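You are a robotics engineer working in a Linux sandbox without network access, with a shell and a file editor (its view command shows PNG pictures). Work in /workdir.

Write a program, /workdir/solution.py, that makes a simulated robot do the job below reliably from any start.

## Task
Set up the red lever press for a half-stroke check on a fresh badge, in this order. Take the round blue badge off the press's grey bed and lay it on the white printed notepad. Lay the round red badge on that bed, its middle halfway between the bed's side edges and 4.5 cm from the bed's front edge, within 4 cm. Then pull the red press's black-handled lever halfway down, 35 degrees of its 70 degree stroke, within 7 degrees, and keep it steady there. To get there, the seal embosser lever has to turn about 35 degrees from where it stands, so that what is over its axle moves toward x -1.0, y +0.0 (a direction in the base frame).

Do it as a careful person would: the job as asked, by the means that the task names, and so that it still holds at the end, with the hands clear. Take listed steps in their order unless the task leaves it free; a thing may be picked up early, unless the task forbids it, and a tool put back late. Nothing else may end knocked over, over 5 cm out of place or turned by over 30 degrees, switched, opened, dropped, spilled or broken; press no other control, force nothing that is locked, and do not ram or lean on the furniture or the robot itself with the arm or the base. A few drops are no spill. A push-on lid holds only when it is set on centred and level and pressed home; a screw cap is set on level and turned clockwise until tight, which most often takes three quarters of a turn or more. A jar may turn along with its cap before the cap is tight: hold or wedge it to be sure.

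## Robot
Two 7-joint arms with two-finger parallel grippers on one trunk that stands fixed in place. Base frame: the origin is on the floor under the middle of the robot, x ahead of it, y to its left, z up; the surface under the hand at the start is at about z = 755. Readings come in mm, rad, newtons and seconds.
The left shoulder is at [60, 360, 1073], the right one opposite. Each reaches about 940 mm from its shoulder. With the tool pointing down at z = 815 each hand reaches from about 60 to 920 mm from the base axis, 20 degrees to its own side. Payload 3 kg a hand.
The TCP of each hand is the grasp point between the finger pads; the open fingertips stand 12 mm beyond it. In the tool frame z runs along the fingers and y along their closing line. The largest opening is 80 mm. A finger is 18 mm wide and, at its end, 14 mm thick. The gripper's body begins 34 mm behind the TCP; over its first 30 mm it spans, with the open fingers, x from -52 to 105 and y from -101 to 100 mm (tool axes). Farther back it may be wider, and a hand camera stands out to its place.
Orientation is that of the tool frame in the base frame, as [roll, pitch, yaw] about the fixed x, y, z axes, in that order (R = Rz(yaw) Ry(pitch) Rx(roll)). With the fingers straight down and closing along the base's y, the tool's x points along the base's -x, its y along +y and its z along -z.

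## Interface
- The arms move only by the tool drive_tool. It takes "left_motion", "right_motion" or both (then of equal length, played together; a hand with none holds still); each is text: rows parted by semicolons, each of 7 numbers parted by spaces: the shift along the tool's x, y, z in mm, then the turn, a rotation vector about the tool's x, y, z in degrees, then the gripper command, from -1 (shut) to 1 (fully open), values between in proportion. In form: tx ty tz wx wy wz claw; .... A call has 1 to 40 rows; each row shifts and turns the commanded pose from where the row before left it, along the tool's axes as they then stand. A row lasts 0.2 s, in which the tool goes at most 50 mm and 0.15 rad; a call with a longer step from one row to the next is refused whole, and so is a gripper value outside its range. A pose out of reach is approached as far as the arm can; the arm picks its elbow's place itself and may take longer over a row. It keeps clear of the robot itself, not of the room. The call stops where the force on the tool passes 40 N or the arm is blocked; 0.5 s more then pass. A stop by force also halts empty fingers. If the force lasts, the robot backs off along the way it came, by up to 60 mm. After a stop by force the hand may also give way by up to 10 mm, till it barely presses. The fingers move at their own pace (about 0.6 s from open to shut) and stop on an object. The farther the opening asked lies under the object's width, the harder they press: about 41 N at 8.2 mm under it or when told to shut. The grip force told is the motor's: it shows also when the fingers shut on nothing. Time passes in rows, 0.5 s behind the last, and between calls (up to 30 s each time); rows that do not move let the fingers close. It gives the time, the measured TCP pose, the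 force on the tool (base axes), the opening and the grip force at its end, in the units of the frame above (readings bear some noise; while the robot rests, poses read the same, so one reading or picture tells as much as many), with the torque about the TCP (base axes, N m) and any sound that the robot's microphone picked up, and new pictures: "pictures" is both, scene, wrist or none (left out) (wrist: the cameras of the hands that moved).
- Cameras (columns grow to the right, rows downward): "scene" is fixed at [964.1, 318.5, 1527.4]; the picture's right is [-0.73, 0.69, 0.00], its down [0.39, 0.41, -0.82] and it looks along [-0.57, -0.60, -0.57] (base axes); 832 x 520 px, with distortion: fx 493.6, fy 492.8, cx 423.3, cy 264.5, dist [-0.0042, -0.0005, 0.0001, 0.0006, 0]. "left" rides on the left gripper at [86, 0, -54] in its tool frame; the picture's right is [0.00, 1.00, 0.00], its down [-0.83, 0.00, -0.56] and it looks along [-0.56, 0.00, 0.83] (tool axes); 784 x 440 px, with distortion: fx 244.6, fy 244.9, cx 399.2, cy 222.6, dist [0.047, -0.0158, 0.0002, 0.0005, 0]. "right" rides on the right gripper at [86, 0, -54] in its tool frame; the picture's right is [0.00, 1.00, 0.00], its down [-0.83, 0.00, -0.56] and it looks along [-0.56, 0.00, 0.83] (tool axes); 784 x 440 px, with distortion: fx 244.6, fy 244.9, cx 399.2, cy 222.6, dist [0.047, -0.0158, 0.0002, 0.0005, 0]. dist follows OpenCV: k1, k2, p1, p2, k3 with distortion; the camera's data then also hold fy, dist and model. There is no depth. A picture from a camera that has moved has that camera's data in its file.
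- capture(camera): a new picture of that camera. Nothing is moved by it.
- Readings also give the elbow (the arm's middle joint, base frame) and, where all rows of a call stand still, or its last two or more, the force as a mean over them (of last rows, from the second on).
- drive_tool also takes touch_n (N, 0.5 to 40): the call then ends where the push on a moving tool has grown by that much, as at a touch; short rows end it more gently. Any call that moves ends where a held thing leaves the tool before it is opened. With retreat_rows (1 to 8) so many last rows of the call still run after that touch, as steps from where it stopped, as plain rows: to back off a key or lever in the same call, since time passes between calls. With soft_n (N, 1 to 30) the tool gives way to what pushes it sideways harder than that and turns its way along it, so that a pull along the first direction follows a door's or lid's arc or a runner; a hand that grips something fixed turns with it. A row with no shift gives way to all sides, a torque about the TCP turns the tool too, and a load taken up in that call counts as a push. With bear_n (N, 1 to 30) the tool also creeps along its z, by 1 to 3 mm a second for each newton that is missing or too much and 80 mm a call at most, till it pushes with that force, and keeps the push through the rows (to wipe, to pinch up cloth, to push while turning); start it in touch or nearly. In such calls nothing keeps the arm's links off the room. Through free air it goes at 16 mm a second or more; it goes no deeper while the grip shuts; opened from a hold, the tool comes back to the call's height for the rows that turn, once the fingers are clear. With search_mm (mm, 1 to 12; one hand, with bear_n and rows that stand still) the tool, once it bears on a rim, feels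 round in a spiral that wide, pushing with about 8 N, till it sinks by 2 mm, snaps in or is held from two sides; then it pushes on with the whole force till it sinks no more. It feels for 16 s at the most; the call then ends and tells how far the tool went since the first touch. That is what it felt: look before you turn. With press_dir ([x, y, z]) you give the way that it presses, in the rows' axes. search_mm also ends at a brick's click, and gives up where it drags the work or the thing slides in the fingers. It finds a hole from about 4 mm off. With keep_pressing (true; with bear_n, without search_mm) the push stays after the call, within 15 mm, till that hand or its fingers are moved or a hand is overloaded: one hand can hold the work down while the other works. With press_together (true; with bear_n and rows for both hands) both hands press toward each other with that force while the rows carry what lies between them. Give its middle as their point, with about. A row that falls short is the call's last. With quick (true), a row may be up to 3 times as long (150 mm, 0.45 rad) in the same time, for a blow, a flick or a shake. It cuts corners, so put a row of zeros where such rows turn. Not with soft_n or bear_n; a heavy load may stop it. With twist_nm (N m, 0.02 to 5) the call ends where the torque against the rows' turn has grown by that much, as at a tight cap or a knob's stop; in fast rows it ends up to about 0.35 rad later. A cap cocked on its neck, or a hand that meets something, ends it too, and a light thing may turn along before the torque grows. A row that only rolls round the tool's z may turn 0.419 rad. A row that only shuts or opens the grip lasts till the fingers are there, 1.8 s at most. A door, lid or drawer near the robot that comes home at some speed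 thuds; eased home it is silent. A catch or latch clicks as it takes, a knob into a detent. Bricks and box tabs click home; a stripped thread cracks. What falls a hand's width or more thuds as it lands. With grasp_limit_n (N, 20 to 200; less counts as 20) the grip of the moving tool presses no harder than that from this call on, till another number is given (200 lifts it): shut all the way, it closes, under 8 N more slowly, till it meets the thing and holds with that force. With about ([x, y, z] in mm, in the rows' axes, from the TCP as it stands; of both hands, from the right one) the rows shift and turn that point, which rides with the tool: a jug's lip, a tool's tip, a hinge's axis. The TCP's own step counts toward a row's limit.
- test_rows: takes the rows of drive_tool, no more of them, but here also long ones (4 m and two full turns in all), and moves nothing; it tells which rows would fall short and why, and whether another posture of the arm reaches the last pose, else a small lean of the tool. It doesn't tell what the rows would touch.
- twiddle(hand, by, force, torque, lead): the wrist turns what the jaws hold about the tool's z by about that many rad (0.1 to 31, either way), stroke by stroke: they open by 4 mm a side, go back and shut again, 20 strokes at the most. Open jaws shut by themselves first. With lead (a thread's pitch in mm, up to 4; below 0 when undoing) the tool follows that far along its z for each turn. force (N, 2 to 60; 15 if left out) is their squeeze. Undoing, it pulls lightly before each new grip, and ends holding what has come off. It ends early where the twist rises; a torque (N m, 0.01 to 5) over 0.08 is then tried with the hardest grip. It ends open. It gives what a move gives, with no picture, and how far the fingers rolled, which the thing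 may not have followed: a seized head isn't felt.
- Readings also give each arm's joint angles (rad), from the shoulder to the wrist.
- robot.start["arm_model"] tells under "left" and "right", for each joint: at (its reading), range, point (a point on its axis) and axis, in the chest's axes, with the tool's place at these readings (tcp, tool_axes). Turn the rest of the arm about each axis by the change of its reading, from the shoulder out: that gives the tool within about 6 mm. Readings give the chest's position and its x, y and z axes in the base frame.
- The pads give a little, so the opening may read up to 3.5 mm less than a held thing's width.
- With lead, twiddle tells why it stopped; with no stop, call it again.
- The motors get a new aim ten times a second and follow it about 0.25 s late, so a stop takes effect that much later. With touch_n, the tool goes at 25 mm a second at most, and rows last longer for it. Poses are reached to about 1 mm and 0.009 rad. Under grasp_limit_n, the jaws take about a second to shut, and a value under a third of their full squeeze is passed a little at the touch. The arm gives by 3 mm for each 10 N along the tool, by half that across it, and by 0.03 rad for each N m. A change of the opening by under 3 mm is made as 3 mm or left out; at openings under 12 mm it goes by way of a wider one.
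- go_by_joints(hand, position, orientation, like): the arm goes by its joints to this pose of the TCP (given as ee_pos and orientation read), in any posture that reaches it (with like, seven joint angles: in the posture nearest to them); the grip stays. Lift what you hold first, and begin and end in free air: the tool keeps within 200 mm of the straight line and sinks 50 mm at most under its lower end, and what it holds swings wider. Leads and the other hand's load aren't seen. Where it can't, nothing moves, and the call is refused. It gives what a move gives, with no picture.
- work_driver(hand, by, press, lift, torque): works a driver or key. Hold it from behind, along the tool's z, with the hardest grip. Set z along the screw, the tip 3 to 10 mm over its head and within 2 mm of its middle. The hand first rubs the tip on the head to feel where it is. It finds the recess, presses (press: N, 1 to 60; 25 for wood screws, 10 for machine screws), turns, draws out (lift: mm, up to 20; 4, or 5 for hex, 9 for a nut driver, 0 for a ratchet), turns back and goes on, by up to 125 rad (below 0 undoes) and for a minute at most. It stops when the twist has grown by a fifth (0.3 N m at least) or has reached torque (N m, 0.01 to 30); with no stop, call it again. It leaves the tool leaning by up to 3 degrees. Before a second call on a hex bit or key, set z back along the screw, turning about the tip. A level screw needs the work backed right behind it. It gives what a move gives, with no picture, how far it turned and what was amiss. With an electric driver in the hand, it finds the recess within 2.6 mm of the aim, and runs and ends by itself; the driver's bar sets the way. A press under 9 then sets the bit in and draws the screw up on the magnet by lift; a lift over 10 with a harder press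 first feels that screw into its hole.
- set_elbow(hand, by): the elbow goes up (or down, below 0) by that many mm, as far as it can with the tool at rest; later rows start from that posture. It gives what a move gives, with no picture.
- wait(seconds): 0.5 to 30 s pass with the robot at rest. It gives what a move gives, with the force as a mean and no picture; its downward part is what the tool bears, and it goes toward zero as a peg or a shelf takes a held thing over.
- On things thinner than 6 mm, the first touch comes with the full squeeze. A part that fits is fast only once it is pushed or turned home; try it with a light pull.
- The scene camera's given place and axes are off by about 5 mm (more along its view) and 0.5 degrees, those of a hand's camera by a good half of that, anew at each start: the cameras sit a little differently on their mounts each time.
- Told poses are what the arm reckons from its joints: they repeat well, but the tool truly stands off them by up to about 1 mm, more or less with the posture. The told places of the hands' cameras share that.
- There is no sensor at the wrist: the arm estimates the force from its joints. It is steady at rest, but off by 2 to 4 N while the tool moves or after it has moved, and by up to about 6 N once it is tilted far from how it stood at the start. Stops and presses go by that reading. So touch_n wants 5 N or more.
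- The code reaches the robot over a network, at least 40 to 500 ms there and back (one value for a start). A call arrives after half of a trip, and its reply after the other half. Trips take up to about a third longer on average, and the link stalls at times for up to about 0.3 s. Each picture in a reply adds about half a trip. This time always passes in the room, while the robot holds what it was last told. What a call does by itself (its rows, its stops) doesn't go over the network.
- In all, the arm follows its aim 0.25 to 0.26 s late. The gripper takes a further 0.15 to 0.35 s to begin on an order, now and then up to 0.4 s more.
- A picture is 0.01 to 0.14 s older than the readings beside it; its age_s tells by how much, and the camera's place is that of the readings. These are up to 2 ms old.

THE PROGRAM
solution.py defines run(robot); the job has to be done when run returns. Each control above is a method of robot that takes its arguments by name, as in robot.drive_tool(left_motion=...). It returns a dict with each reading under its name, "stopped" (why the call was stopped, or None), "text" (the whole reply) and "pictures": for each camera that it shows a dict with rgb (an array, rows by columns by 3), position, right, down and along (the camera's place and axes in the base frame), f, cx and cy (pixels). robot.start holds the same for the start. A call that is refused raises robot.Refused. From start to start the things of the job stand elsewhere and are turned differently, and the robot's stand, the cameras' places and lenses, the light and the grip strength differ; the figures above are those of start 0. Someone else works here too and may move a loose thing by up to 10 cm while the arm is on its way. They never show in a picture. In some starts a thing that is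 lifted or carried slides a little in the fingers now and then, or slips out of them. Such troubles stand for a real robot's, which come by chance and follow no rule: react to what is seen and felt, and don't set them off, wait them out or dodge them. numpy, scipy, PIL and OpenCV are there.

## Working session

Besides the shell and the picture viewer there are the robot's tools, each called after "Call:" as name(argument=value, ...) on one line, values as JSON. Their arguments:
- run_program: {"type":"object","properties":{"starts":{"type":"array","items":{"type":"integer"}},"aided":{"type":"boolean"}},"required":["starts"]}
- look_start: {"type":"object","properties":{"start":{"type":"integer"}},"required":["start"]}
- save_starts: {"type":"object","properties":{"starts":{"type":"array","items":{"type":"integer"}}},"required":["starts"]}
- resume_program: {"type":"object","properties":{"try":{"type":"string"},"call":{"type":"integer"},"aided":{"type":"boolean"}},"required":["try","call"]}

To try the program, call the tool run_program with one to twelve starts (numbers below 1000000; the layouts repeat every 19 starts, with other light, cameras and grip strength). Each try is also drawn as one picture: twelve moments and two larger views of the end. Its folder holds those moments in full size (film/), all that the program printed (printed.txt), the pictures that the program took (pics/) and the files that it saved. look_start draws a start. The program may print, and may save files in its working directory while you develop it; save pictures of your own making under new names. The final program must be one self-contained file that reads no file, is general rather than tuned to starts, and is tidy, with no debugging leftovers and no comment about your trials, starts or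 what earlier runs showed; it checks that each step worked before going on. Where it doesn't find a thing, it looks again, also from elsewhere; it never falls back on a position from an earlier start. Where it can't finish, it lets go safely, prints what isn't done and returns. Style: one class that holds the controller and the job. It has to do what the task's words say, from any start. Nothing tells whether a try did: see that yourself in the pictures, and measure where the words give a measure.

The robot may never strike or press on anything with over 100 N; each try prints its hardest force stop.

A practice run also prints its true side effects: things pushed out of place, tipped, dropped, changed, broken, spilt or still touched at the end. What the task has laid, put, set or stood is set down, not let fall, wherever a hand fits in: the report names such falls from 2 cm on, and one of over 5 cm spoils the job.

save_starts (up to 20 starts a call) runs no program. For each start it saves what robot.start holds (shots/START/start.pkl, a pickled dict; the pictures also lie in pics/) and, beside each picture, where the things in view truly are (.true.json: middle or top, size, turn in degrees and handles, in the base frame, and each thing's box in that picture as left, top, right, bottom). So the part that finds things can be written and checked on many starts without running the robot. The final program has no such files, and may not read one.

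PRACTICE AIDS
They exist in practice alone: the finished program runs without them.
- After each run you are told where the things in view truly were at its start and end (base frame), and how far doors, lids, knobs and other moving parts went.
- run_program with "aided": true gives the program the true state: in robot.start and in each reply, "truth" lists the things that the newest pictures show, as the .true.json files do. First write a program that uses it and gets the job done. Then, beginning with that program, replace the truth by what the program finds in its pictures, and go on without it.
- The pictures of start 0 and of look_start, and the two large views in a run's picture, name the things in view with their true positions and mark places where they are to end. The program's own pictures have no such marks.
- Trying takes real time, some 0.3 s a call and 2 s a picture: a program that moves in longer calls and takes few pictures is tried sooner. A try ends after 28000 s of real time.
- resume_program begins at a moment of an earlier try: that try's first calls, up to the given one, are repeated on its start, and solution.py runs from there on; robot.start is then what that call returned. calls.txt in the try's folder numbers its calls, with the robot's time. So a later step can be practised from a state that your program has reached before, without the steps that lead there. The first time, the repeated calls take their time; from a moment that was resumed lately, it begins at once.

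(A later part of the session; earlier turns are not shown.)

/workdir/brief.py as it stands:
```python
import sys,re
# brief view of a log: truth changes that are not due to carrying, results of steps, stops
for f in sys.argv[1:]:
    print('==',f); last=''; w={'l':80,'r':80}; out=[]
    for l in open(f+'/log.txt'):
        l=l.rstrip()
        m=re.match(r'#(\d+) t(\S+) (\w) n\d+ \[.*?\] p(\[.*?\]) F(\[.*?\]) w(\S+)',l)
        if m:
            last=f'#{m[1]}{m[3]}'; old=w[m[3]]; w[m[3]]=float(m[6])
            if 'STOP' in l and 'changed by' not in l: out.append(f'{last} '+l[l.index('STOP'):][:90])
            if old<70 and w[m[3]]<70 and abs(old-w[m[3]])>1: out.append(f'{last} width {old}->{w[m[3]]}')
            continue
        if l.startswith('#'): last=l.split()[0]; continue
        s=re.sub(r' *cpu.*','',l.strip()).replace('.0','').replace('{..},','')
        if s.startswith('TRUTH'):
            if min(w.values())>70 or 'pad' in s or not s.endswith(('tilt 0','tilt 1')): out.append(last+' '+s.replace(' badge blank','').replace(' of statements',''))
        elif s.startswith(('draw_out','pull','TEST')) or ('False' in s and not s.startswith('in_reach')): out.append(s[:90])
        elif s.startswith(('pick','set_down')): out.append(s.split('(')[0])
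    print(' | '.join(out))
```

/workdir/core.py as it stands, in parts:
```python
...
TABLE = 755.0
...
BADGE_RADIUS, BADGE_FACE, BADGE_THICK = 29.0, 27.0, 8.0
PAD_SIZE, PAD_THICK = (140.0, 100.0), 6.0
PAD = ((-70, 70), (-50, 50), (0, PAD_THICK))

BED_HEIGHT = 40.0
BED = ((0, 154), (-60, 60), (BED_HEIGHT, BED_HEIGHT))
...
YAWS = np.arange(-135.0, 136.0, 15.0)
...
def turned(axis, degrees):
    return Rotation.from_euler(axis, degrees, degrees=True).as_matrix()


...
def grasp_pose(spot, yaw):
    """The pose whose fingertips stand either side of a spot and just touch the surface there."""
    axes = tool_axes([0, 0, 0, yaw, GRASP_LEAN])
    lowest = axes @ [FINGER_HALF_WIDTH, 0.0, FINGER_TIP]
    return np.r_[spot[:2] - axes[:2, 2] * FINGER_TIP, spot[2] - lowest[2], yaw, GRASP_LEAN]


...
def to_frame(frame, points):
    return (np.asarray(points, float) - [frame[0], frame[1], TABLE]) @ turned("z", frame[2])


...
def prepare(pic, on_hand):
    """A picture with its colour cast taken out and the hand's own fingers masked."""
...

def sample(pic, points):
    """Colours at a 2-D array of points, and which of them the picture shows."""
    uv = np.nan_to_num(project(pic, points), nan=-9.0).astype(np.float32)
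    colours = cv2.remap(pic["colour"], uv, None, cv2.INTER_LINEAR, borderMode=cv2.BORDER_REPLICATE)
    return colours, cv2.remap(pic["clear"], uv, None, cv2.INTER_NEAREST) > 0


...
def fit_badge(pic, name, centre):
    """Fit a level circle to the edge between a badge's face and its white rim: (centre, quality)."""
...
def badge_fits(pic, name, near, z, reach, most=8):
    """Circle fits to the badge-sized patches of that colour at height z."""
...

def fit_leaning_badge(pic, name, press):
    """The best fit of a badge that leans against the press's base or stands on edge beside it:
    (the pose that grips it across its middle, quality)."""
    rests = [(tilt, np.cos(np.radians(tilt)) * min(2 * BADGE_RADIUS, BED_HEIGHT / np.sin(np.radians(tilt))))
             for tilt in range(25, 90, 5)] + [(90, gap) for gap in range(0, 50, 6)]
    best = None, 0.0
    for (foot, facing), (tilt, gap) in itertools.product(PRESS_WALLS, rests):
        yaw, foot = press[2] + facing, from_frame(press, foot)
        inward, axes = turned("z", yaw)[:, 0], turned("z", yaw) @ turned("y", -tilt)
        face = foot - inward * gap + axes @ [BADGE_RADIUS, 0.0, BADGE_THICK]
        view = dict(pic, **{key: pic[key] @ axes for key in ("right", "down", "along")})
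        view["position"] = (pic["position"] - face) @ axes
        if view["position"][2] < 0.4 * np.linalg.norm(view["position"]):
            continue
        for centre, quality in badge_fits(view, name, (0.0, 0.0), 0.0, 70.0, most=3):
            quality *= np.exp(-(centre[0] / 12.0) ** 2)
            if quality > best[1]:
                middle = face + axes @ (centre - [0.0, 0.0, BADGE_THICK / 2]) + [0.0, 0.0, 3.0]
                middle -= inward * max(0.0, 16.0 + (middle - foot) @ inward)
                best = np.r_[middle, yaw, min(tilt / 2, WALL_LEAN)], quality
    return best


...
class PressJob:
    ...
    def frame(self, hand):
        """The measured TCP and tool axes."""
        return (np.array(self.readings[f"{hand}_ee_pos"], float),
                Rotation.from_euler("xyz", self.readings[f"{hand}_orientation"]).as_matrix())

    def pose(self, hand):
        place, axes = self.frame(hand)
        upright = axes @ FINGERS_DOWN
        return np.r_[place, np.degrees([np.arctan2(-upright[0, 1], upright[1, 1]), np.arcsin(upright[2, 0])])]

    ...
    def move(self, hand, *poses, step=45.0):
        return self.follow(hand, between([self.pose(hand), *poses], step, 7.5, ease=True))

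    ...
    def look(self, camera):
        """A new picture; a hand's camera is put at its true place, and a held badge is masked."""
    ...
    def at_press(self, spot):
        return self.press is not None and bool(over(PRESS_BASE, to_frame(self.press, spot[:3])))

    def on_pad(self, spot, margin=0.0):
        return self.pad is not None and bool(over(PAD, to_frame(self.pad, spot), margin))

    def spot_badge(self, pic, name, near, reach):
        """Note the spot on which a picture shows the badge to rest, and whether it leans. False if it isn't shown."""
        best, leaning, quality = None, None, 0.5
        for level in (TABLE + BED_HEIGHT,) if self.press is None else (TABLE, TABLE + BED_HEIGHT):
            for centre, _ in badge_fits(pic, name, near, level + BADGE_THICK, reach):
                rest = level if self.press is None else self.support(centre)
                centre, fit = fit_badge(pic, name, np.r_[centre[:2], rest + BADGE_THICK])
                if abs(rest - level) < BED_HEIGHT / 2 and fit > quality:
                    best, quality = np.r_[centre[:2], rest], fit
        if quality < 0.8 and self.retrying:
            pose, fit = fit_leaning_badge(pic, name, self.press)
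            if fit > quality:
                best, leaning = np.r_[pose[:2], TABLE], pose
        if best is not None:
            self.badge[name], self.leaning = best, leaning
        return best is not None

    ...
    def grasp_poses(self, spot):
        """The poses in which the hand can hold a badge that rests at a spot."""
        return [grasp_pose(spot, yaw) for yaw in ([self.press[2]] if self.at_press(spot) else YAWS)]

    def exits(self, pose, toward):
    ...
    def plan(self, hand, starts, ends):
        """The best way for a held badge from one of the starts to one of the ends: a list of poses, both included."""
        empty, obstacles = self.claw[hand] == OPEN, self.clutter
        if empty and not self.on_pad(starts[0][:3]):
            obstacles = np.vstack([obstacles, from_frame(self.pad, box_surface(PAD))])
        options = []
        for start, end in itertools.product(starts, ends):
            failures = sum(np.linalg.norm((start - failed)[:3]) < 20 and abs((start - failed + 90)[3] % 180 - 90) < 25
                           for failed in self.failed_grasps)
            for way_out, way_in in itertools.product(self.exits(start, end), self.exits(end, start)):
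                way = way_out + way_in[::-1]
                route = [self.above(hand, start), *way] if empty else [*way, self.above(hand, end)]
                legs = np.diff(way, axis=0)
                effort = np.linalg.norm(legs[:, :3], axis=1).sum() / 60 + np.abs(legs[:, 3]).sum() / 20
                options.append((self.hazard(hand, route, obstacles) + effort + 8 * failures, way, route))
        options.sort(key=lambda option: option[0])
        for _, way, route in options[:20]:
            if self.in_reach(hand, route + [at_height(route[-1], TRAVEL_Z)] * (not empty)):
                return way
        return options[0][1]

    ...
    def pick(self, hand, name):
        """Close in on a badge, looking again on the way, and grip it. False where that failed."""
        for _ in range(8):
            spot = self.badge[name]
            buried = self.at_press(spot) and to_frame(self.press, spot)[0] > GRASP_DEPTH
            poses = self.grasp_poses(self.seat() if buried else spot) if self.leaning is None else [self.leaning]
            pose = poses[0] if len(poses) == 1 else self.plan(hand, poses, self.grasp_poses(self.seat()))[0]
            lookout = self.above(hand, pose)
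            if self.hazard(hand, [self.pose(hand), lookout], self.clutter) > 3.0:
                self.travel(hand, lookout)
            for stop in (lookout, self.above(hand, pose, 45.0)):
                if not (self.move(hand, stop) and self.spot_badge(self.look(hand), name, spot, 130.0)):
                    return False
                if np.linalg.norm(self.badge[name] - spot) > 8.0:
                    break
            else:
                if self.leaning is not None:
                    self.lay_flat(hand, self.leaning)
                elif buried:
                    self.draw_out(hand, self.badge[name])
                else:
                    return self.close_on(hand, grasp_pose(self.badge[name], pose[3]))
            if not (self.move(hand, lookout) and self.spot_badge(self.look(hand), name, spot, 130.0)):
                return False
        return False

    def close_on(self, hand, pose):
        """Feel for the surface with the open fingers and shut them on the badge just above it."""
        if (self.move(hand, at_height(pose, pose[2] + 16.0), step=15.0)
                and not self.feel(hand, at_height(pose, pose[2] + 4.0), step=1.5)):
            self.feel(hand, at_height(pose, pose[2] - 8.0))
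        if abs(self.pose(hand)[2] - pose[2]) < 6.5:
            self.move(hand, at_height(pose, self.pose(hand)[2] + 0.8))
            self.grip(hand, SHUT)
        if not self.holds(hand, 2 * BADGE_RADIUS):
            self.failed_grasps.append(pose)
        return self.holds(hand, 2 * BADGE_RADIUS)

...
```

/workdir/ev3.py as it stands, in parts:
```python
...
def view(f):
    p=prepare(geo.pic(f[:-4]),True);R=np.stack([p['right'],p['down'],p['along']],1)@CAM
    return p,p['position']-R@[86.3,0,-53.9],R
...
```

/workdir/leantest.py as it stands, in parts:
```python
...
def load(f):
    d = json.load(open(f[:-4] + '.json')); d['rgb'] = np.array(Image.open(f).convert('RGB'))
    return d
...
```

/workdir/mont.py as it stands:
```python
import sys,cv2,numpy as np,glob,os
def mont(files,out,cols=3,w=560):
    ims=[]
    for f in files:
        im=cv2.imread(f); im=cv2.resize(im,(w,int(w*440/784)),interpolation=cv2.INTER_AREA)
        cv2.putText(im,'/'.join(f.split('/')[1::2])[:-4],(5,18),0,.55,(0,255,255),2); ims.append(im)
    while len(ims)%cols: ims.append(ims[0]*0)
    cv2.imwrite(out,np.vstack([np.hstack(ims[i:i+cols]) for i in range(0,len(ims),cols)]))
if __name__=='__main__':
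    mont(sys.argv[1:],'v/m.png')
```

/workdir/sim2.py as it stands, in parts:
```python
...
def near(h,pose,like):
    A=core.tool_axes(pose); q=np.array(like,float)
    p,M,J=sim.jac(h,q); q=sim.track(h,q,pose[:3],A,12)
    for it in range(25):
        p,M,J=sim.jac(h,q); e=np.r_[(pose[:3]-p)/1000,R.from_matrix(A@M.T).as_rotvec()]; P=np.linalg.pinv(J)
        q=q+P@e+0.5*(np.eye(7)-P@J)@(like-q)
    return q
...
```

```bash
cd /workdir && cp core.py solution.py; grep -v in_reach runs/030_start45678/log.txt | sed -E 's/ q\[[^]]*\]//; s/ F\[[^]]*\]//' | cut -c1-170 | sed -n 1,48p; ls runs/030_start45678/pics/*.png | xargs -n1 basename | sed 's/.png//' | tr '\n' ' '
```

```text
  TRUTH blue badge blank [496.0, -150.0, 799.0] tilt 0
  TRUTH pad of statements [462.0, -422.0, 758.0] tilt 0
  TRUTH red badge blank [389.0, 187.0, 759.0] tilt 0
  plan(right) -> [493, -150, 0] [493, -150, 0] [493, -275, 0] [476, -348, 0] [476, -348, 0]  cpu 1.4
#2 t47.6 r n14 [] p[474.5, -348.6, 820.5] w56.0 
  TRUTH blue badge blank [478.0, -348.0, 809.0] tilt 2
#3 t48.8 r n1 [] p[474.5, -348.4, 820.6] w80.0 
  TRUTH blue badge blank [480.0, -345.0, 764.0] tilt 10
#4 t52.2 r n14 [] p[474.8, -347.4, 1205.8] w80.0 
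  TRUTH blue badge blank [484.0, -340.0, 763.0] tilt 8
#6 capture right
  look(right) -> {..}  cpu 0.0
    fit_pad -> ([458.9, -421.9, 60.0],0.88) cpu 1.1
#7 t56.4 r n4 [] p[443.4, -422.5, 1205.5] w80.0 
#8 capture right
  look(right) -> {..}  cpu 0.0
    fit_pad -> ([458.0, -423.7, 63.0],0.88) cpu 0.1
  search(right,notepad,fn,fn) -> None  cpu 1.3
#9 capture right
  look(right) -> {..}  cpu 0.0
  spot_badge({..},blue,[520.0, -120.0, 755.0],480.00) -> True [481.6, -340.0, 755.0] cpu 0.3
#10 t58.5 r n4 [] p[466.7, -339.5, 1204.7] w80.0 
#11 capture right
  look(right) -> {..}  cpu 0.0
  spot_badge({..},blue,[481.6, -340.0, 755.0],120.00) -> True [481.9, -340.7, 755.0] cpu 0.0
  search(right,..,([415.0, -150.0, 1015.0, 0.0, 5.0])) -> None  cpu 0.4
#12 t59.9 r n0 ['joints'] p[466.5, -339.2, 1205.0] w80.0 
  plan(right) -> [481, -344, 75] [481, -344, 75] [496, -275, 0] [496, -150, 0] [496, -150, 0]  cpu 2.3
#14 t66.1 r n16 [] p[471.6, -376.6, 895.0] w80.0 
#15 capture right
  look(right) -> {..}  cpu 0.0
  spot_badge({..},blue,[481.9, -340.7, 755.0],130.00) -> False [481.9, -340.7, 755.0] cpu 0.4
  pick(right,blue) -> False  cpu 2.7
#16 t69.4 r n11 [] p[468.4, -382.9, 1204.8] w80.0 
#17 capture right
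  look(right) -> {..}  cpu 0.0
    fit_pad -> ([1011.0, -458.2, 177.0],0.56) cpu 1.1
#18 capture left
  look(left) -> {..}  cpu 0.0
    fit_pad -> ([462.1, -436.2, 63.0],0.84) cpu 1.1
#19 t75.8 r n17 [] p[447.7, -436.5, 1205.3] w80.0 
#20 capture right
  look(right) -> {..}  cpu 0.0
    fit_pad -> ([458.5, -422.5, 60.0],0.88) cpu 0.2
  search(right,notepad,fn,fn) -> None  cpu 2.4
#21 capture right
  look(right) -> {..}  cpu 0.0
  spot_badge({..},blue,[520.0, -120.0, 755.0],480.00) -> True [481.5, -340.4, 755.0] cpu 0.3
045_right 048_right 049_right 051_right 057_right 059_right 060_left 063_right 064_right 066_right 071_right 074_right 075_left 078_right 079_right 081_right 086_right 089_right 090_left 093_right 094_right 096_right 101_right 107_right 
```

```bash
cd /workdir && cat > tiltdbg.py <<'E'
import sys, json, numpy as np, cv2
from PIL import Image
import core
for f in sys.argv[1:]:
    d = json.load(open(f[:-4] + '.json')); d['rgb'] = np.array(Image.open(f).convert('RGB'))
    pic = core.prepare(d, True)
    for z in (763, 767, 769, 772):
        print(f[-13:], z, [(c.round(1).tolist(), round(q, 2)) for c, q in core.badge_fits(pic, 'blue', (484, -340), z, 40)][:2])
E
p=runs/030_start45678/pics; python3 tiltdbg.py $p/051_right.png $p/057_right.png $p/071_right.png; python3 mont.py $p/051_right.png $p/057_right.png $p/071_right.png
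```

```text
051_right.png 763 [([481.9, -340.7, 763.0], np.float64(1.0))]
051_right.png 767 [([481.3, -340.7, 767.0], np.float64(0.99))]
051_right.png 769 [([480.9, -340.7, 769.0], np.float64(0.99))]
051_right.png 772 [([480.4, -340.7, 772.0], np.float64(0.98))]
057_right.png 763 [([482.7, -336.6, 763.0], np.float64(0.44))]
057_right.png 767 [([481.9, -340.2, 767.0], np.float64(0.47))]
057_right.png 769 [([481.5, -341.6, 769.0], np.float64(0.4))]
057_right.png 772 [([480.7, -344.3, 772.0], np.float64(0.31))]
071_right.png 763 [([482.2, -336.8, 763.0], np.float64(0.42))]
071_right.png 767 [([481.6, -340.2, 767.0], np.float64(0.4))]
071_right.png 769 [([481.5, -342.9, 769.0], np.float64(0.38))]
071_right.png 772 [([480.4, -344.7, 772.0], np.float64(0.35))]
```

View /workdir/v/m.png

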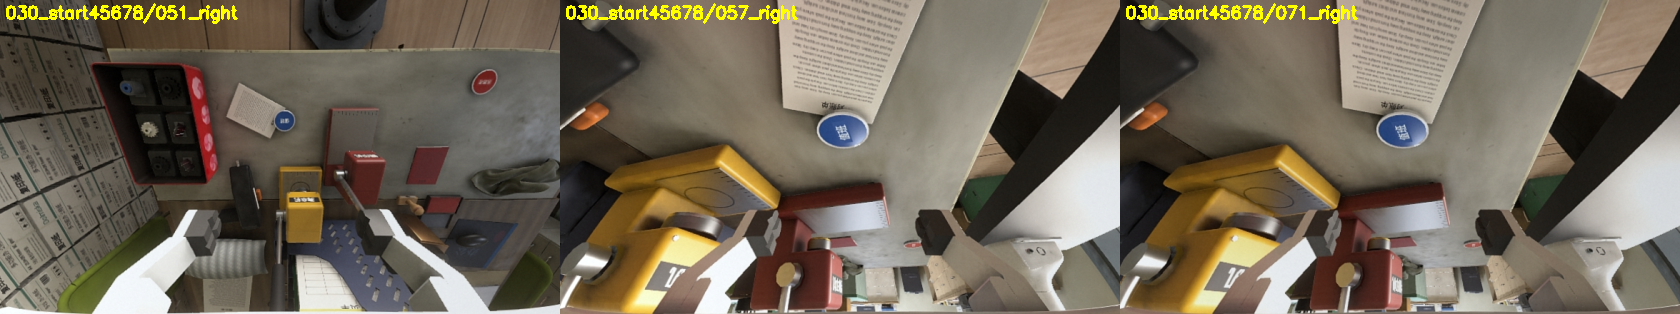

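```bash
cd /workdir && python3 - <<'E'
s=open('core.py').read()
def rep(old,new):
    global s
    assert s.count(old)==1, old
    s=s.replace(old,new)
rep('''PAD = ((-70, 70), (-50, 50), (0, PAD_THICK))
''','''PAD = ((-70, 70), (-50, 50), (0, PAD_THICK))
PAD_SLOPE = 9.0   # of a badge that lies half on the notepad and half on the table
''')
rep('''def sample(pic, points):''','''def in_frame(pic, origin, axes):
    """The picture with its camera's place and axes given in another frame."""
    return dict(pic, position=(pic["position"] - origin) @ axes, **{key: pic[key] @ axes for key in ("right", "down", "along")})


def sample(pic, points):''')
rep('''        view = dict(pic, **{key: pic[key] @ axes for key in ("right", "down", "along")})
        view["position"] = (pic["position"] - face) @ axes
''','''        view = in_frame(pic, face, axes)
''')
rep('''def fit_leaning_badge(pic, name, press):''','''def fit_sloping_badge(pic, name, near, downhill):
    """Fit a badge that slopes from the notepad's edge down to the table: (centre, quality)."""
    axes = turned("z", downhill) @ turned("y", PAD_SLOPE)
    face = np.r_[near[:2], TABLE + BADGE_RADIUS * axes[2, [0]] * -1 + BADGE_THICK]
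    centre, quality = fit_badge(in_frame(pic, face, axes), name, np.zeros(3))
    return face + axes @ centre, quality


def fit_leaning_badge(pic, name, press):''')
rep('''TABLE + BADGE_RADIUS * axes[2, [0]] * -1 + BADGE_THICK]''','''TABLE + BADGE_RADIUS * np.sin(np.radians(PAD_SLOPE)) + BADGE_THICK]''')
rep('''    def spot_badge(self, pic, name, near, reach):''','''    def downhill(self, spot):
        """The yaw in which a badge at a spot may slope down from the notepad's edge; None away from that edge."""
        if self.on_pad(spot, -5.0) or not self.on_pad(spot, BADGE_RADIUS + 5.0):
            return None
        place, half = to_frame(self.pad, spot)[:2], np.array(PAD_SIZE) / 2 - 5.0
        x, y = place - place.clip(-half, half)
        return self.pad[2] + np.degrees(np.arctan2(y, x))

    def spot_badge(self, pic, name, near, reach):''')
rep('''                centre, fit = fit_badge(pic, name, np.r_[centre[:2], rest + BADGE_THICK])
                if abs(rest - level) < BED_HEIGHT / 2 and fit > quality:
                    best, quality = np.r_[centre[:2], rest], fit
''','''                if abs(rest - level) > BED_HEIGHT / 2:
                    continue
                fits = [fit_badge(pic, name, np.r_[centre[:2], rest + BADGE_THICK])]
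                if self.downhill(centre) is not None:
                    fits.append(fit_sloping_badge(pic, name, centre, self.downhill(centre)))
                for middle, fit in fits:
                    if fit > quality:
                        best, quality = np.r_[middle[:2], rest], fit
''')
rep('''        """The poses in which the hand can hold a badge that rests at a spot."""
        return [grasp_pose(spot, yaw) for yaw in ([self.press[2]] if self.at_press(spot) else YAWS)]
''','''        """The poses in which the hand can hold a badge that rests at a spot; a sloping one is held by its level sides."""
        if self.at_press(spot):
            return [grasp_pose(spot, self.press[2])]
        downhill = self.downhill(spot)
        return [grasp_pose(spot, yaw) for yaw in YAWS if downhill is None or abs(np.sin(np.radians(yaw - downhill))) < 0.4]
''')
rep('''        if abs(self.pose(hand)[2] - pose[2]) < 6.5:''','''        if abs(self.pose(hand)[2] - pose[2]) < PAD_THICK + 1.5:''')
open('core.py','w').write(s)
E
python3 - <<'E'
import json, numpy as np, core
from PIL import Image
class R: start={}
j=core.PressJob(R); j.press=np.array([455.,-150,0]); j.pad=np.array([458.5,-422.5,60.])
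for n in ('051','057','071','086'):
    f=f'runs/030_start45678/pics/{n}_right.png'
    d = json.load(open(f[:-4] + '.json')); d['rgb'] = np.array(Image.open(f).convert('RGB'))
    pic = core.prepare(d, True)
    c=np.array([482.,-338,763])
    print(n, j.downhill(c), core.fit_sloping_badge(pic,'blue',c,j.downhill(c)), j.spot_badge(pic,'blue',c,130), j.badge['blue'].round(1), [p[3] for p in j.grasp_poses(j.badge['blue'])])
E
(cat core.py shim.py; echo 'DROPS = [(73, 20), (72, 0), (82, -10), (92, 10), (0, 52), (-30, 62), (20, -53), (66, 44), (78, -56)]'; cat paddrop.txt) > solution.py
```

```text
051 60.0 (array([ 481.16439271, -340.46092321,  767.94032549]), np.float64(0.9985292442264486)) True [ 481.2 -340.5  755. ] [np.float64(-135.0), np.float64(-120.0), np.float64(-105.0), np.float64(45.0), np.float64(60.0), np.float64(75.0)]
057 60.0 (array([ 482.38569677, -340.78664445,  767.88828525]), np.float64(0.9954699017550751)) True [ 482.3 -341.   755. ] [np.float64(-135.0), np.float64(-120.0), np.float64(-105.0), np.float64(45.0), np.float64(60.0), np.float64(75.0)]
071 60.0 (array([ 481.99883009, -340.9570986 ,  767.94230241]), np.float64(0.9971673813996064)) True [ 482.  -341.1  755. ] [np.float64(-135.0), np.float64(-120.0), np.float64(-105.0), np.float64(45.0), np.float64(60.0), np.float64(75.0)]
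086 60.0 (array([ 482.18890967, -340.68468739,  767.88988432]), np.float64(0.9963819899967051)) True [ 482.1 -340.8  755. ] [np.float64(-135.0), np.float64(-120.0), np.float64(-105.0), np.float64(45.0), np.float64(60.0), np.float64(75.0)]
```

Call:
resume_program(try="029_start45678", call=30, aided=true)

```text
start 45678: the program ran to its end; ended at 399 s after 228 calls; force stops 0; side effects: none; picture: runs/031_start45678/film.png
truly, at the start (base frame, mm): blue badge blank middle [496.0, -150.0, 799.0], turned -90.0 degrees; pad of statements middle [462.0, -422.0, 758.0], turned -28.0 degrees; red badge blank middle [389.0, 187.0, 759.0], turned -90.0 degrees; seal embosser bed top [541.0, -150.0, 795.0], turned -90.0 degrees; seal embosser lever middle [600.0, -204.0, 1010.0], turned to 0.0 degrees (shut 0.0, open 70.0); badge press lever middle [720.0, -354.0, 1013.0], turned to 0.0 degrees (shut 0.0, open 70.0); black binder clip middle [500.0, -615.0, 820.0], turned -30.0 degrees
truly, at the end (base frame, mm): blue badge blank middle [463.0, -424.0, 765.0], turned 37.0 degrees; pad of statements middle [464.0, -424.0, 758.0], turned -30.0 degrees; red badge blank middle [389.0, 187.0, 759.0], turned -90.0 degrees; seal embosser bed top [541.0, -150.0, 795.0], turned -90.0 degrees; seal embosser lever middle [600.0, -204.0, 1010.0], turned to 0.0 degrees (shut 0.0, open 70.0); black binder clip middle [500.0, -615.0, 820.0], turned -30.0 degrees; black fuser gear middle [400.0, -615.0, 817.0], turned -90.0 degrees; old mains adapter middle [500.0, -615.0, 784.0], turned -90.0 degrees; old mains adapter middle [400.0, -615.0, 784.0], turned -90.0 degrees; black binder clip middle [600.0, -615.0, 820.0], turned 30.0 degrees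; red flowered tin middle [500.0, -655.0, 797.0], turned -90.0 degrees; old mains adapter middle [600.0, -615.0, 784.0], turned -90.0 degrees; pickup roller middle [400.0, -690.0, 827.0], turned -60.0 degrees; white drive gear middle [500.0, -690.0, 817.0], turned 0.0 degrees; badge press ram middle [700.0, -290.0, 840.0], slid to -1.0 (shut -1.0, open 31.0); badge press lever middle [720.0, -354.0, 1013.0], turned to 0.0 degrees (shut 0.0, open 70.0)
truly, parts that move: seal embosser lever turns from 0 (shut) to 70 (open) degrees: 0 at the start, 0 to 0 on the way, 0 at the end; badge press lever turns from 0 (shut) to 70 (open) degrees: 0 at the start, 0 to 0 on the way, 0 at the end; seal embosser ram slides from -1 (shut) to 31 (open) mm: -1 at the start, -1 to -1 on the way, -1 at the end; badge press ram slides from -1 (shut) to 31 (open) mm: -1 at the start, -1 to -1 on the way, -1 at the end; cream cabinet top drawer key turns from 0 (shut) to 90 (open) degrees: -0 at the start, -0 to -0 on the way, -0 at the end; cream cabinet top drawer slides from 0 (shut) to 285 (open) mm: 0 at the start, 0 to 0 on the way, 0 at the end
(73, 20) [([83.0, 20.0, 8.0], 8)]
   seen [82. 23.  0.] False pad [ 458. -423.   60.]
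   picked [([84.0, 22.0, 8.0], 8)] [ 479.5 -345.1  770.2   74.9   15. ]
(72, 0) [([87.0, 5.0, 8.0], 8)]
   seen [86.  9.  0.] False pad [ 460. -425.   60.]
   picked [([89.0, 9.0, 8.0], 8)] [ 492.4 -348.5  770.1   60.    15.1]
(82, -10) [([86.0, -8.0, 8.0], 8)]
   seen [84. -6.  0.] False pad [ 460. -425.   60.]
   picked [([90.0, -6.0, 8.0], 8)] [ 505.  -358.4  770.2   60.    15. ]
(92, 10) [([96.0, 10.0, 7.0], 7)]
   seen [96. 12.  0.] False pad [ 459. -426.   60.]
   picked [([99.0, 12.0, 7.0], 7)] [ 493.4 -341.7  769.7   60.1   14.8]
(0, 52) [([4.0, 60.0, 8.0], 8)]
   seen [ 1. 62.  0.] False pad [ 459. -426.   60.]
   picked [([1.0, 61.0, 9.0], 7)] [ 411.2 -399.7  775.7  135.    14.8]
(-30, 62) [([-32.0, 63.0, 8.0], 8)]
   seen [-37.  64.   0.] False pad [ 460. -425.   60.]
   pick failed [([-34.0, 63.0, 8.0], 8)] [ 395.5 -435.6  813.9  134.9   15.1]
   seen [-37.  65.   0.] False pad [ 460. -425.   60.]
   picked [([-33.0, 66.0, 8.0], 7)] [ 386.8 -420.8  775.7  134.6   15. ]
(20, -53) [([-23.0, 60.0, 8.0], 8)]
   seen [-24.  62.   0.] False pad [ 459. -426.   60.]
   picked [([-22.0, 64.0, 9.0], 8)] [ 398.7 -419.6  776.3  134.9   15. ]
(66, 44) [([71.0, 45.0, 10.0], 0)]
   seen [67. 47.  6.] False pad [ 460. -425.   60.]
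   picked [([71.0, 44.0, 10.0], 0)] [ 453.9 -335.8  770.2  -60.2   15.1]
(78, -56) [([81.0, -60.0, 8.0], 9)]
   seen [ 79. -58.   0.] False pad [ 460. -425.   60.]
   picked [([83.0, -59.0, 8.0], 8)] [ 5.449e+02 -3.820e+02  7.700e+02 -3.000e-01  1.500e+01]
True True [([0.0, -3.0, 10.0], 0)]
```

```bash
cd /workdir && cp core.py solution.py; python3 brief.py runs/031_start45678 | cut -c1-2500; n=$(grep -n "pick(right,blue) -> False" runs/031_start45678/log.txt | head -1 | cut -d: -f1); grep -v in_reach runs/031_start45678/log.txt | sed -E 's/ F\[[^]]*\]//' | cut -c1-260 | awk '/pick\(right,blue\) -> False/{f=NR} {a[NR]=$0} END{for(i=f-9;i<=f+3;i++)print a[i]; print "..."; for(i=f+34;i<=f+52;i++)print a[i]}'
```

```text
== runs/031_start45678
 TRUTH blue [496, -150, 799] tilt 0 |  TRUTH pad [462, -422, 758] tilt 0 |  TRUTH red [389, 187, 759] tilt 0 | #2r TRUTH blue [478, -348, 810] tilt 2 | #3r TRUTH blue [480, -344, 764] tilt 10 | #4r TRUTH blue [483, -339, 763] tilt 8 | #23r TRUTH blue [481, -339, 763] tilt 8 | #23r TRUTH pad [464, -424, 758] tilt 0 | pick | #25r TRUTH blue [495, -357, 814] tilt 8 | #26r TRUTH blue [498, -353, 764] tilt 9 | #27r TRUTH blue [498, -347, 763] tilt 8 | #27r TRUTH blue [498, -345, 763] tilt 8 | #30 TRUTH blue [498, -344, 763] tilt 8 | #46r TRUTH blue [496, -343, 763] tilt 8 | pick | #48r TRUTH blue [511, -356, 813] tilt 8 | #49r TRUTH blue [509, -359, 764] tilt 9 | #50r TRUTH blue [510, -354, 763] tilt 8 | #67r TRUTH blue [512, -352, 763] tilt 8 | #67r TRUTH pad [463, -425, 758] tilt 0 | #69r TRUTH blue [510, -350, 763] tilt 8 | pick | #71r TRUTH blue [501, -335, 813] tilt 8 | #72r TRUTH blue [499, -336, 762] tilt 7 | #92r TRUTH blue [498, -335, 762] tilt 7 | pick | #94r TRUTH blue [411, -397, 810] tilt 6 | #95r TRUTH blue [411, -398, 764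] tilt 9 | #96r TRUTH blue [408, -393, 763] tilt 8 | #112r TRUTH blue [407, -393, 763] tilt 8 | #113r TRUTH blue [406, -392, 763] tilt 8 | #114r TRUTH blue [406, -395, 764] tilt 7 | pick | #116r TRUTH blue [387, -418, 808] tilt 7 | #117r TRUTH blue [389, -423, 763] tilt 8 | #118r TRUTH blue [388, -423, 763] tilt 8 | spot_badge(blue,[385.5, -424.7, 755],1300) -> False [388.5, -425, 755] | pick(right,blue) -> False | #148r TRUTH blue [388, -423, 763] tilt 7 | #149r TRUTH blue [387, -422, 763] tilt 7 | #150r TRUTH blue [386, -422, 763] tilt 7 | #150r TRUTH pad [463, -424, 758] tilt 0 | #151r TRUTH blue [386, -420, 763] tilt 7 | pick | #153r STOP stopped in row 7 (right hand): the held thing left the tool; the commanded pose is no | #153r width 56.0->20.8 | #153r TRUTH blue [401, -420, 764] tilt 10 | #154r TRUTH blue [398, -417, 763] tilt 9 | #155r TRUTH blue [396, -414, 763] tilt 8 | #171r TRUTH blue [395, -413, 763] tilt 8 | #172r TRUTH blue [394, -413, 763] tilt 8 | #173r TRUTH blue [392, -413, 764] tilt 8 | pick | #175r TRUTH blue [455, -341, 808] tilt 8 | #176r TRUTH blue [455, -342, 765] tilt 0 | pick | #199r TRUTH blue [552, -384, 763] tilt 9 | #219r TRUTH blue [552, -382, 763] tilt 8 | pick | #221r TRUTH blue [464, -425, 814] tilt 8 | #223r TRUTH blue [464, -425, 780] tilt 9 | #224r TRUTH blue [464, -424, 774] tilt 9 | #225r TRUTH blue [464, -424, 768] tilt 6 | #225r TRUTH pad [464, -424, 758] tilt 0 | #226r TRUTH blue [463, 
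  plan(right) -> [388, -427, 135] [388, -427, 135] [496, -275, 0] [496, -150, 0] [496, -150, 0]  cpu 0.1
#129 t245.6 r n28 [] p[411.2, -449.8, 893.4] w80.0 q[-1.98, 1.43, 1.63, 2.57, -1.19, 1.53, -1.79] 
#130 capture right
  look(right) -> {..}  cpu 0.0
  spot_badge({..},blue,[385.5, -424.7, 755.0],130.00) -> True [388.5, -425.0, 755.0] cpu 0.1
#131 t247.0 r n3 [] p[395.5, -435.6, 813.9] w80.0 q[-1.96, 1.39, 1.4, 2.62, -1.36, 1.37, -1.77] 
#132 capture right
  look(right) -> {..}  cpu 0.0
  spot_badge({..},blue,[385.5, -424.7, 755.0],130.00) -> False [388.5, -425.0, 755.0] cpu 0.1
  pick(right,blue) -> False  cpu 0.3
#133 t250.7 r n14 [] p[415.5, -456.9, 1205.1] w80.0 q[-1.88, 1.18, 2.24, 2.09, -0.6, 1.96, -1.8] 
#134 capture right
  look(right) -> {..}  cpu 0.0
...
#149 t276.2 r n23 ['touch_n'] p[387.4, -421.3, 774.8] w80.0 q[-1.93, 1.4, 1.27, 2.63, -1.48, 1.31, -1.74] STOP stopped in row 4 (right hand): the force on the tool changed by as much as was asked; the commanded pose now l
  TRUTH blue badge blank [387.0, -422.0, 763.0] tilt 7
#150 t277.1 r n1 [] p[387.0, -420.8, 775.7] w80.0 q[-1.92, 1.4, 1.28, 2.63, -1.47, 1.31, -1.72] 
  TRUTH blue badge blank [386.0, -422.0, 763.0] tilt 7
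  TRUTH pad of statements [463.0, -424.0, 758.0] tilt 0
#151 t278.7 r n1 [] p[386.8, -420.8, 775.7] w56.0 q[-1.92, 1.4, 1.28, 2.63, -1.47, 1.31, -1.72] 
  TRUTH blue badge blank [386.0, -420.0, 763.0] tilt 7
  close_on(right,[387.3, -420.9, 768.9, 135.0, 15.0]) -> True  cpu 0.0
  pick(right,blue) -> True  cpu 0.4
  plan(right) -> [387, -421, 135] [387, -421, 135] [518, -436, 135] [518, -436, 135]  cpu 0.1
#153 t280.9 r n11 [] p[449.5, -426.7, 820.4] w20.8 q[-1.78, 1.4, 1.41, 2.47, -1.32, 1.38, -1.74] STOP stopped in row 7 (right hand): the held thing left the tool; the commanded pose is now the measured one
  TRUTH blue badge blank [401.0, -420.0, 764.0] tilt 10
#154 t282.7 r n1 [] p[449.8, -426.7, 820.4] w80.0 q[-1.78, 1.4, 1.41, 2.47, -1.32, 1.38, -1.74] 
  TRUTH blue badge blank [398.0, -417.0, 763.0] tilt 9
#155 t286.1 r n14 [] p[468.8, -445.8, 1205.2] w80.0 q[-1.71, 1.13, 2.15, 1.96, -0.65, 1.94, -1.79] 
  TRUTH blue badge blank [396.0, -414.0, 763.0] tilt 8
#157 capture right
  look(right) -> {..}  cpu 0.0
    fit_pad -> ([464.1, -424.9, 60.0],0.89) cpu 1.3
```

```bash
cd /workdir && python3 - <<'E'
import json, glob, numpy as np, core
from PIL import Image
from mont import mont
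class R: start={}
j=core.PressJob(R); j.press=np.array([455.,-150,0]); j.pad=np.array([460.,-425,60.])
fs=[]
for f in sorted(glob.glob('runs/031_start45678/pics/*_right.png')):
    d = json.load(open(f[:-4] + '.json'))
    if d['position'][2]>900: continue
    d['rgb'] = np.array(Image.open(f).convert('RGB'))
    pic = core.prepare(d, True)
    out=[]
    for c,q in core.badge_fits(pic,'blue',(460,-425),763,150):
        dh=j.downhill(c)
        out.append((c.round().tolist(), round(q,2), None if dh is None else (round(dh), round(core.fit_sloping_badge(pic,'blue',c,dh)[1],2))))
    print(f[-13:], np.round(d['position']), out[:2]); fs.append(f)
mont(fs[4:10],'v/m.png')
E
```

```text
061_right.png [ 450. -448.  842.] [([482.0, -335.0, 763.0], np.float64(0.17), (60, np.float64(1.0)))]
089_right.png [ 439. -442.  841.] [([498.0, -340.0, 763.0], np.float64(0.21), (60, np.float64(1.0)))]
117_right.png [ 451. -451.  841.] [([510.0, -350.0, 763.0], np.float64(0.15), (60, np.float64(0.99)))]
144_right.png [ 439. -433.  842.] [([499.0, -333.0, 763.0], np.float64(0.26), (60, np.float64(1.0)))]
170_right.png [ 484. -472.  841.] [([402.0, -389.0, 763.0], np.float64(0.23), (150, np.float64(0.6)))]
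195_right.png [ 464. -504.  843.] [([384.0, -420.0, 763.0], np.float64(0.39), (150, np.float64(0.49)))]
211_right.png [ 464. -502.  842.] [([383.0, -419.0, 763.0], np.float64(0.4), (150, np.float64(0.55)))]
235_right.png [ 474. -494.  841.] [([393.0, -409.0, 763.0], np.float64(0.5), (150, np.float64(0.54)))]
260_right.png [ 396. -246.  848.] [([460.0, -346.0, 763.0], np.float64(0.8), (60, np.float64(0.34)))]
284_right.png [ 438. -384.  840.] [([556.0, -385.0, 763.0], np.float64(0.12), (13, np.float64(0.7)))]
293_right.png [ 359. -425.  850.] [([611.0, -392.0, 763.0], np.float64(0.17), None), ([605.0, -459.0, 763.0], 0.0, None)]
```

View /workdir/v/m.png

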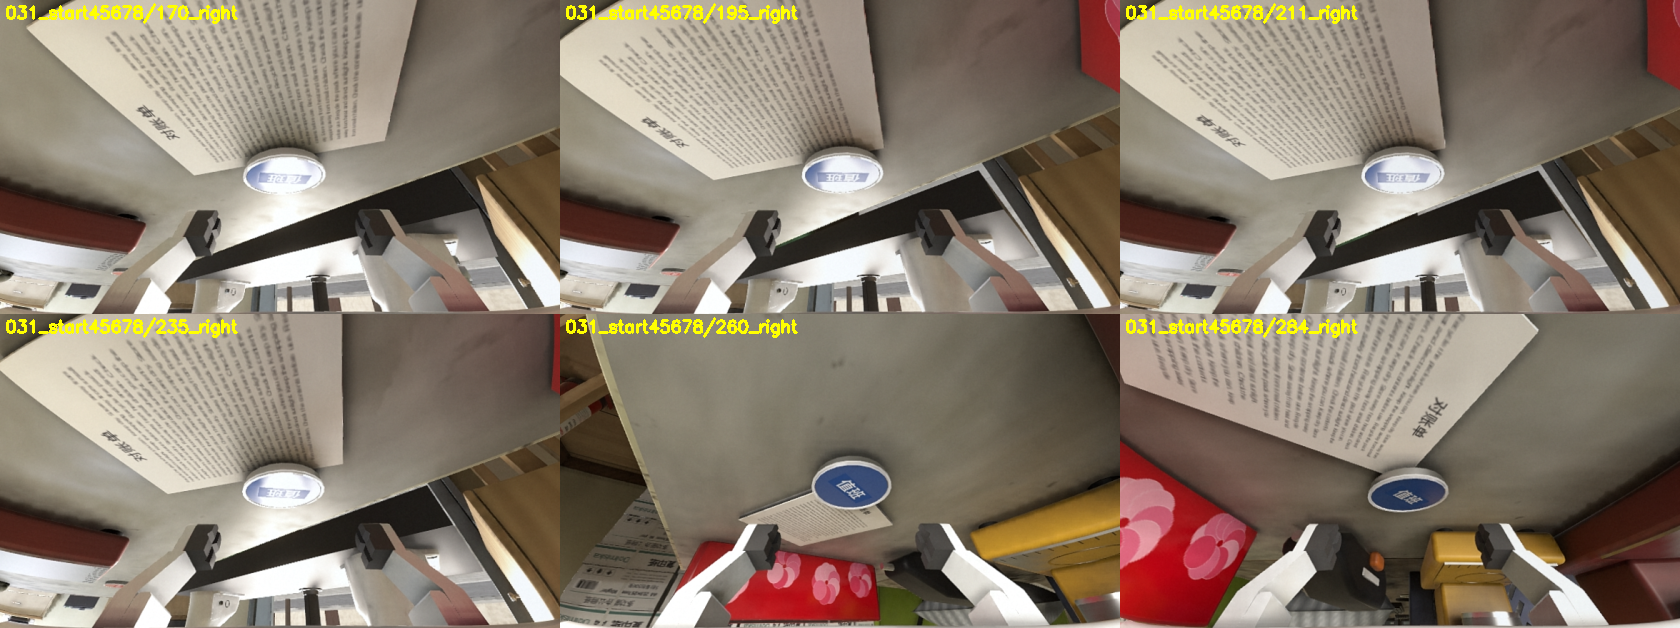

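```bash
cd /workdir && python3 - <<'E'
s=open('core.py').read()
def rep(old,new):
    global s
    assert s.count(old)==1, old
    s=s.replace(old,new)
rep('''abs((start - failed + 90)[3] % 180 - 90) < 25''','''abs((start - failed)[3]) < 25''')
rep('''                if not (self.move(hand, stop) and self.spot_badge(self.look(hand), name, spot, 130.0)):
                    return False
''','''                if not (self.move(hand, stop) and self.spot_badge(self.look(hand), name, spot, 130.0)):
                    self.failed_grasps.append(pose)
                    return False
''')
open('core.py','w').write(s)
E
(cat core.py shim.py; echo 'DROPS = [(-30, 62), (-10, 58), (20, -53), (-72, 0), (-76, 54), (60, 70), (110, 40), (0, 85)]'; cat paddrop.txt) > solution.py
```

```text
(no output)
```

Call:
resume_program(try="029_start45678", call=30, aided=true)

```text
start 45678: the program ran to its end; ended at 243 s after 140 calls; force stops 1, the hardest at 60 N; side effects: none; picture: runs/032_start45678/film.png
truly, at the start (base frame, mm): blue badge blank middle [496.0, -150.0, 799.0], turned -90.0 degrees; pad of statements middle [462.0, -422.0, 758.0], turned -28.0 degrees; red badge blank middle [389.0, 187.0, 759.0], turned -90.0 degrees; seal embosser bed top [541.0, -150.0, 795.0], turned -90.0 degrees; seal embosser lever middle [600.0, -204.0, 1010.0], turned to 0.0 degrees (shut 0.0, open 70.0); badge press lever middle [720.0, -354.0, 1013.0], turned to 0.0 degrees (shut 0.0, open 70.0); black binder clip middle [500.0, -615.0, 820.0], turned -30.0 degrees
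truly, at the end (base frame, mm): blue badge blank middle [418.0, -494.0, 763.0], turned 108.0 degrees; pad of statements middle [462.0, -422.0, 758.0], turned -27.0 degrees; red badge blank middle [389.0, 187.0, 759.0], turned -90.0 degrees; seal embosser bed top [541.0, -150.0, 795.0], turned -90.0 degrees; seal embosser lever middle [600.0, -204.0, 1010.0], turned to 0.0 degrees (shut 0.0, open 70.0); black fuser gear middle [400.0, -615.0, 817.0], turned -90.0 degrees; old mains adapter middle [400.0, -615.0, 784.0], turned -90.0 degrees; black binder clip middle [500.0, -615.0, 820.0], turned -30.0 degrees; old mains adapter middle [500.0, -615.0, 784.0], turned -90.0 degrees; old mains adapter middle [400.0, -690.0, 784.0], turned -90.0 degrees; red flowered tin middle [500.0, -656.0, 797.0], turned -90.0 degrees; white drive gear middle [500.0, -690.0, 817.0], turned 0.0 degrees; old mains adapter middle [500.0, -690.0, 784.0], turned -90.0 degrees; black binder clip middle [600.0, -615.0, 820.0], turned 30.0 degrees; old mains adapter middle [600.0, -615.0, 784.0], turned -90.0 degrees; black fuser gear middle [600.0, -690.0, 817.0], turned 60.0 degrees
truly, parts that move: seal embosser lever turns from 0 (shut) to 70 (open) degrees: 0 at the start, 0 to 0 on the way, 0 at the end; badge press lever turns from 0 (shut) to 70 (open) degrees: 0 at the start, 0 to 0 on the way, 0 at the end; seal embosser ram slides from -1 (shut) to 31 (open) mm: -1 at the start, -1 to -1 on the way, -1 at the end; badge press ram slides from -1 (shut) to 31 (open) mm: -1 at the start, -1 to -1 on the way, -1 at the end; cream cabinet top drawer key turns from 0 (shut) to 90 (open) degrees: -0 at the start, -0 to -0 on the way, -0 at the end; cream cabinet top drawer slides from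 0 (shut) to 285 (open) mm: 0 at the start, 0 to 0 on the way, 0 at the end
(-30, 62) [([-31.0, 63.0, 8.0], 8)]
   seen [-29.  62.   0.] False pad [ 458. -423.   63.]
   picked [([-25.0, 63.0, 8.0], 8)] [ 390.  -416.4  775.6  135.    15.1]
(-10, 58) [([-12.0, 62.0, 8.0], 8)]
   seen [-14.  64.   0.] False pad [ 458. -423.   63.]
   picked [([-14.0, 64.0, 8.0], 9)] [ 399.6 -411.4  775.3  135.3   15. ]
(20, -53) [([22.0, -50.0, 10.0], 0)]
   seen [ 19. -48.   6.] False pad [ 458. -423.   63.]
   picked [([24.0, -50.0, 10.0], 0)] [ 515.1 -424.8  775.4  -15.    15. ]
(-72, 0) [([-82.0, 3.0, 8.0], 8)]
   seen [-84.   5.   0.] False pad [ 458. -423.   63.]
   pick failed [([-82.0, 3.0, 8.0], 8)] [ 407.7 -507.9  814.8   60.2   14. ]
   seen [-84.   5.   0.] False pad [ 458. -423.   63.]
   pick failed [([-82.0, 3.0, 8.0], 8)] [ 407.  -509.6  819.1   59.8   14.7]
   seen [-84.   5.   0.] False pad [ 458. -423.   63.]
   pick failed [([-82.0, 3.0, 8.0], 8)] [ 424.3 -461.   895.5 -104.3   14.4]
   seen [-84.   6.   0.] False pad [ 458. -423.   63.]
   pick failed [([-82.0, 3.0, 8.0], 8)] [ 406.4 -508.2  814.9   60.    14.2]
False False [([-82.0, 3.0, 8.0], 8)]
```

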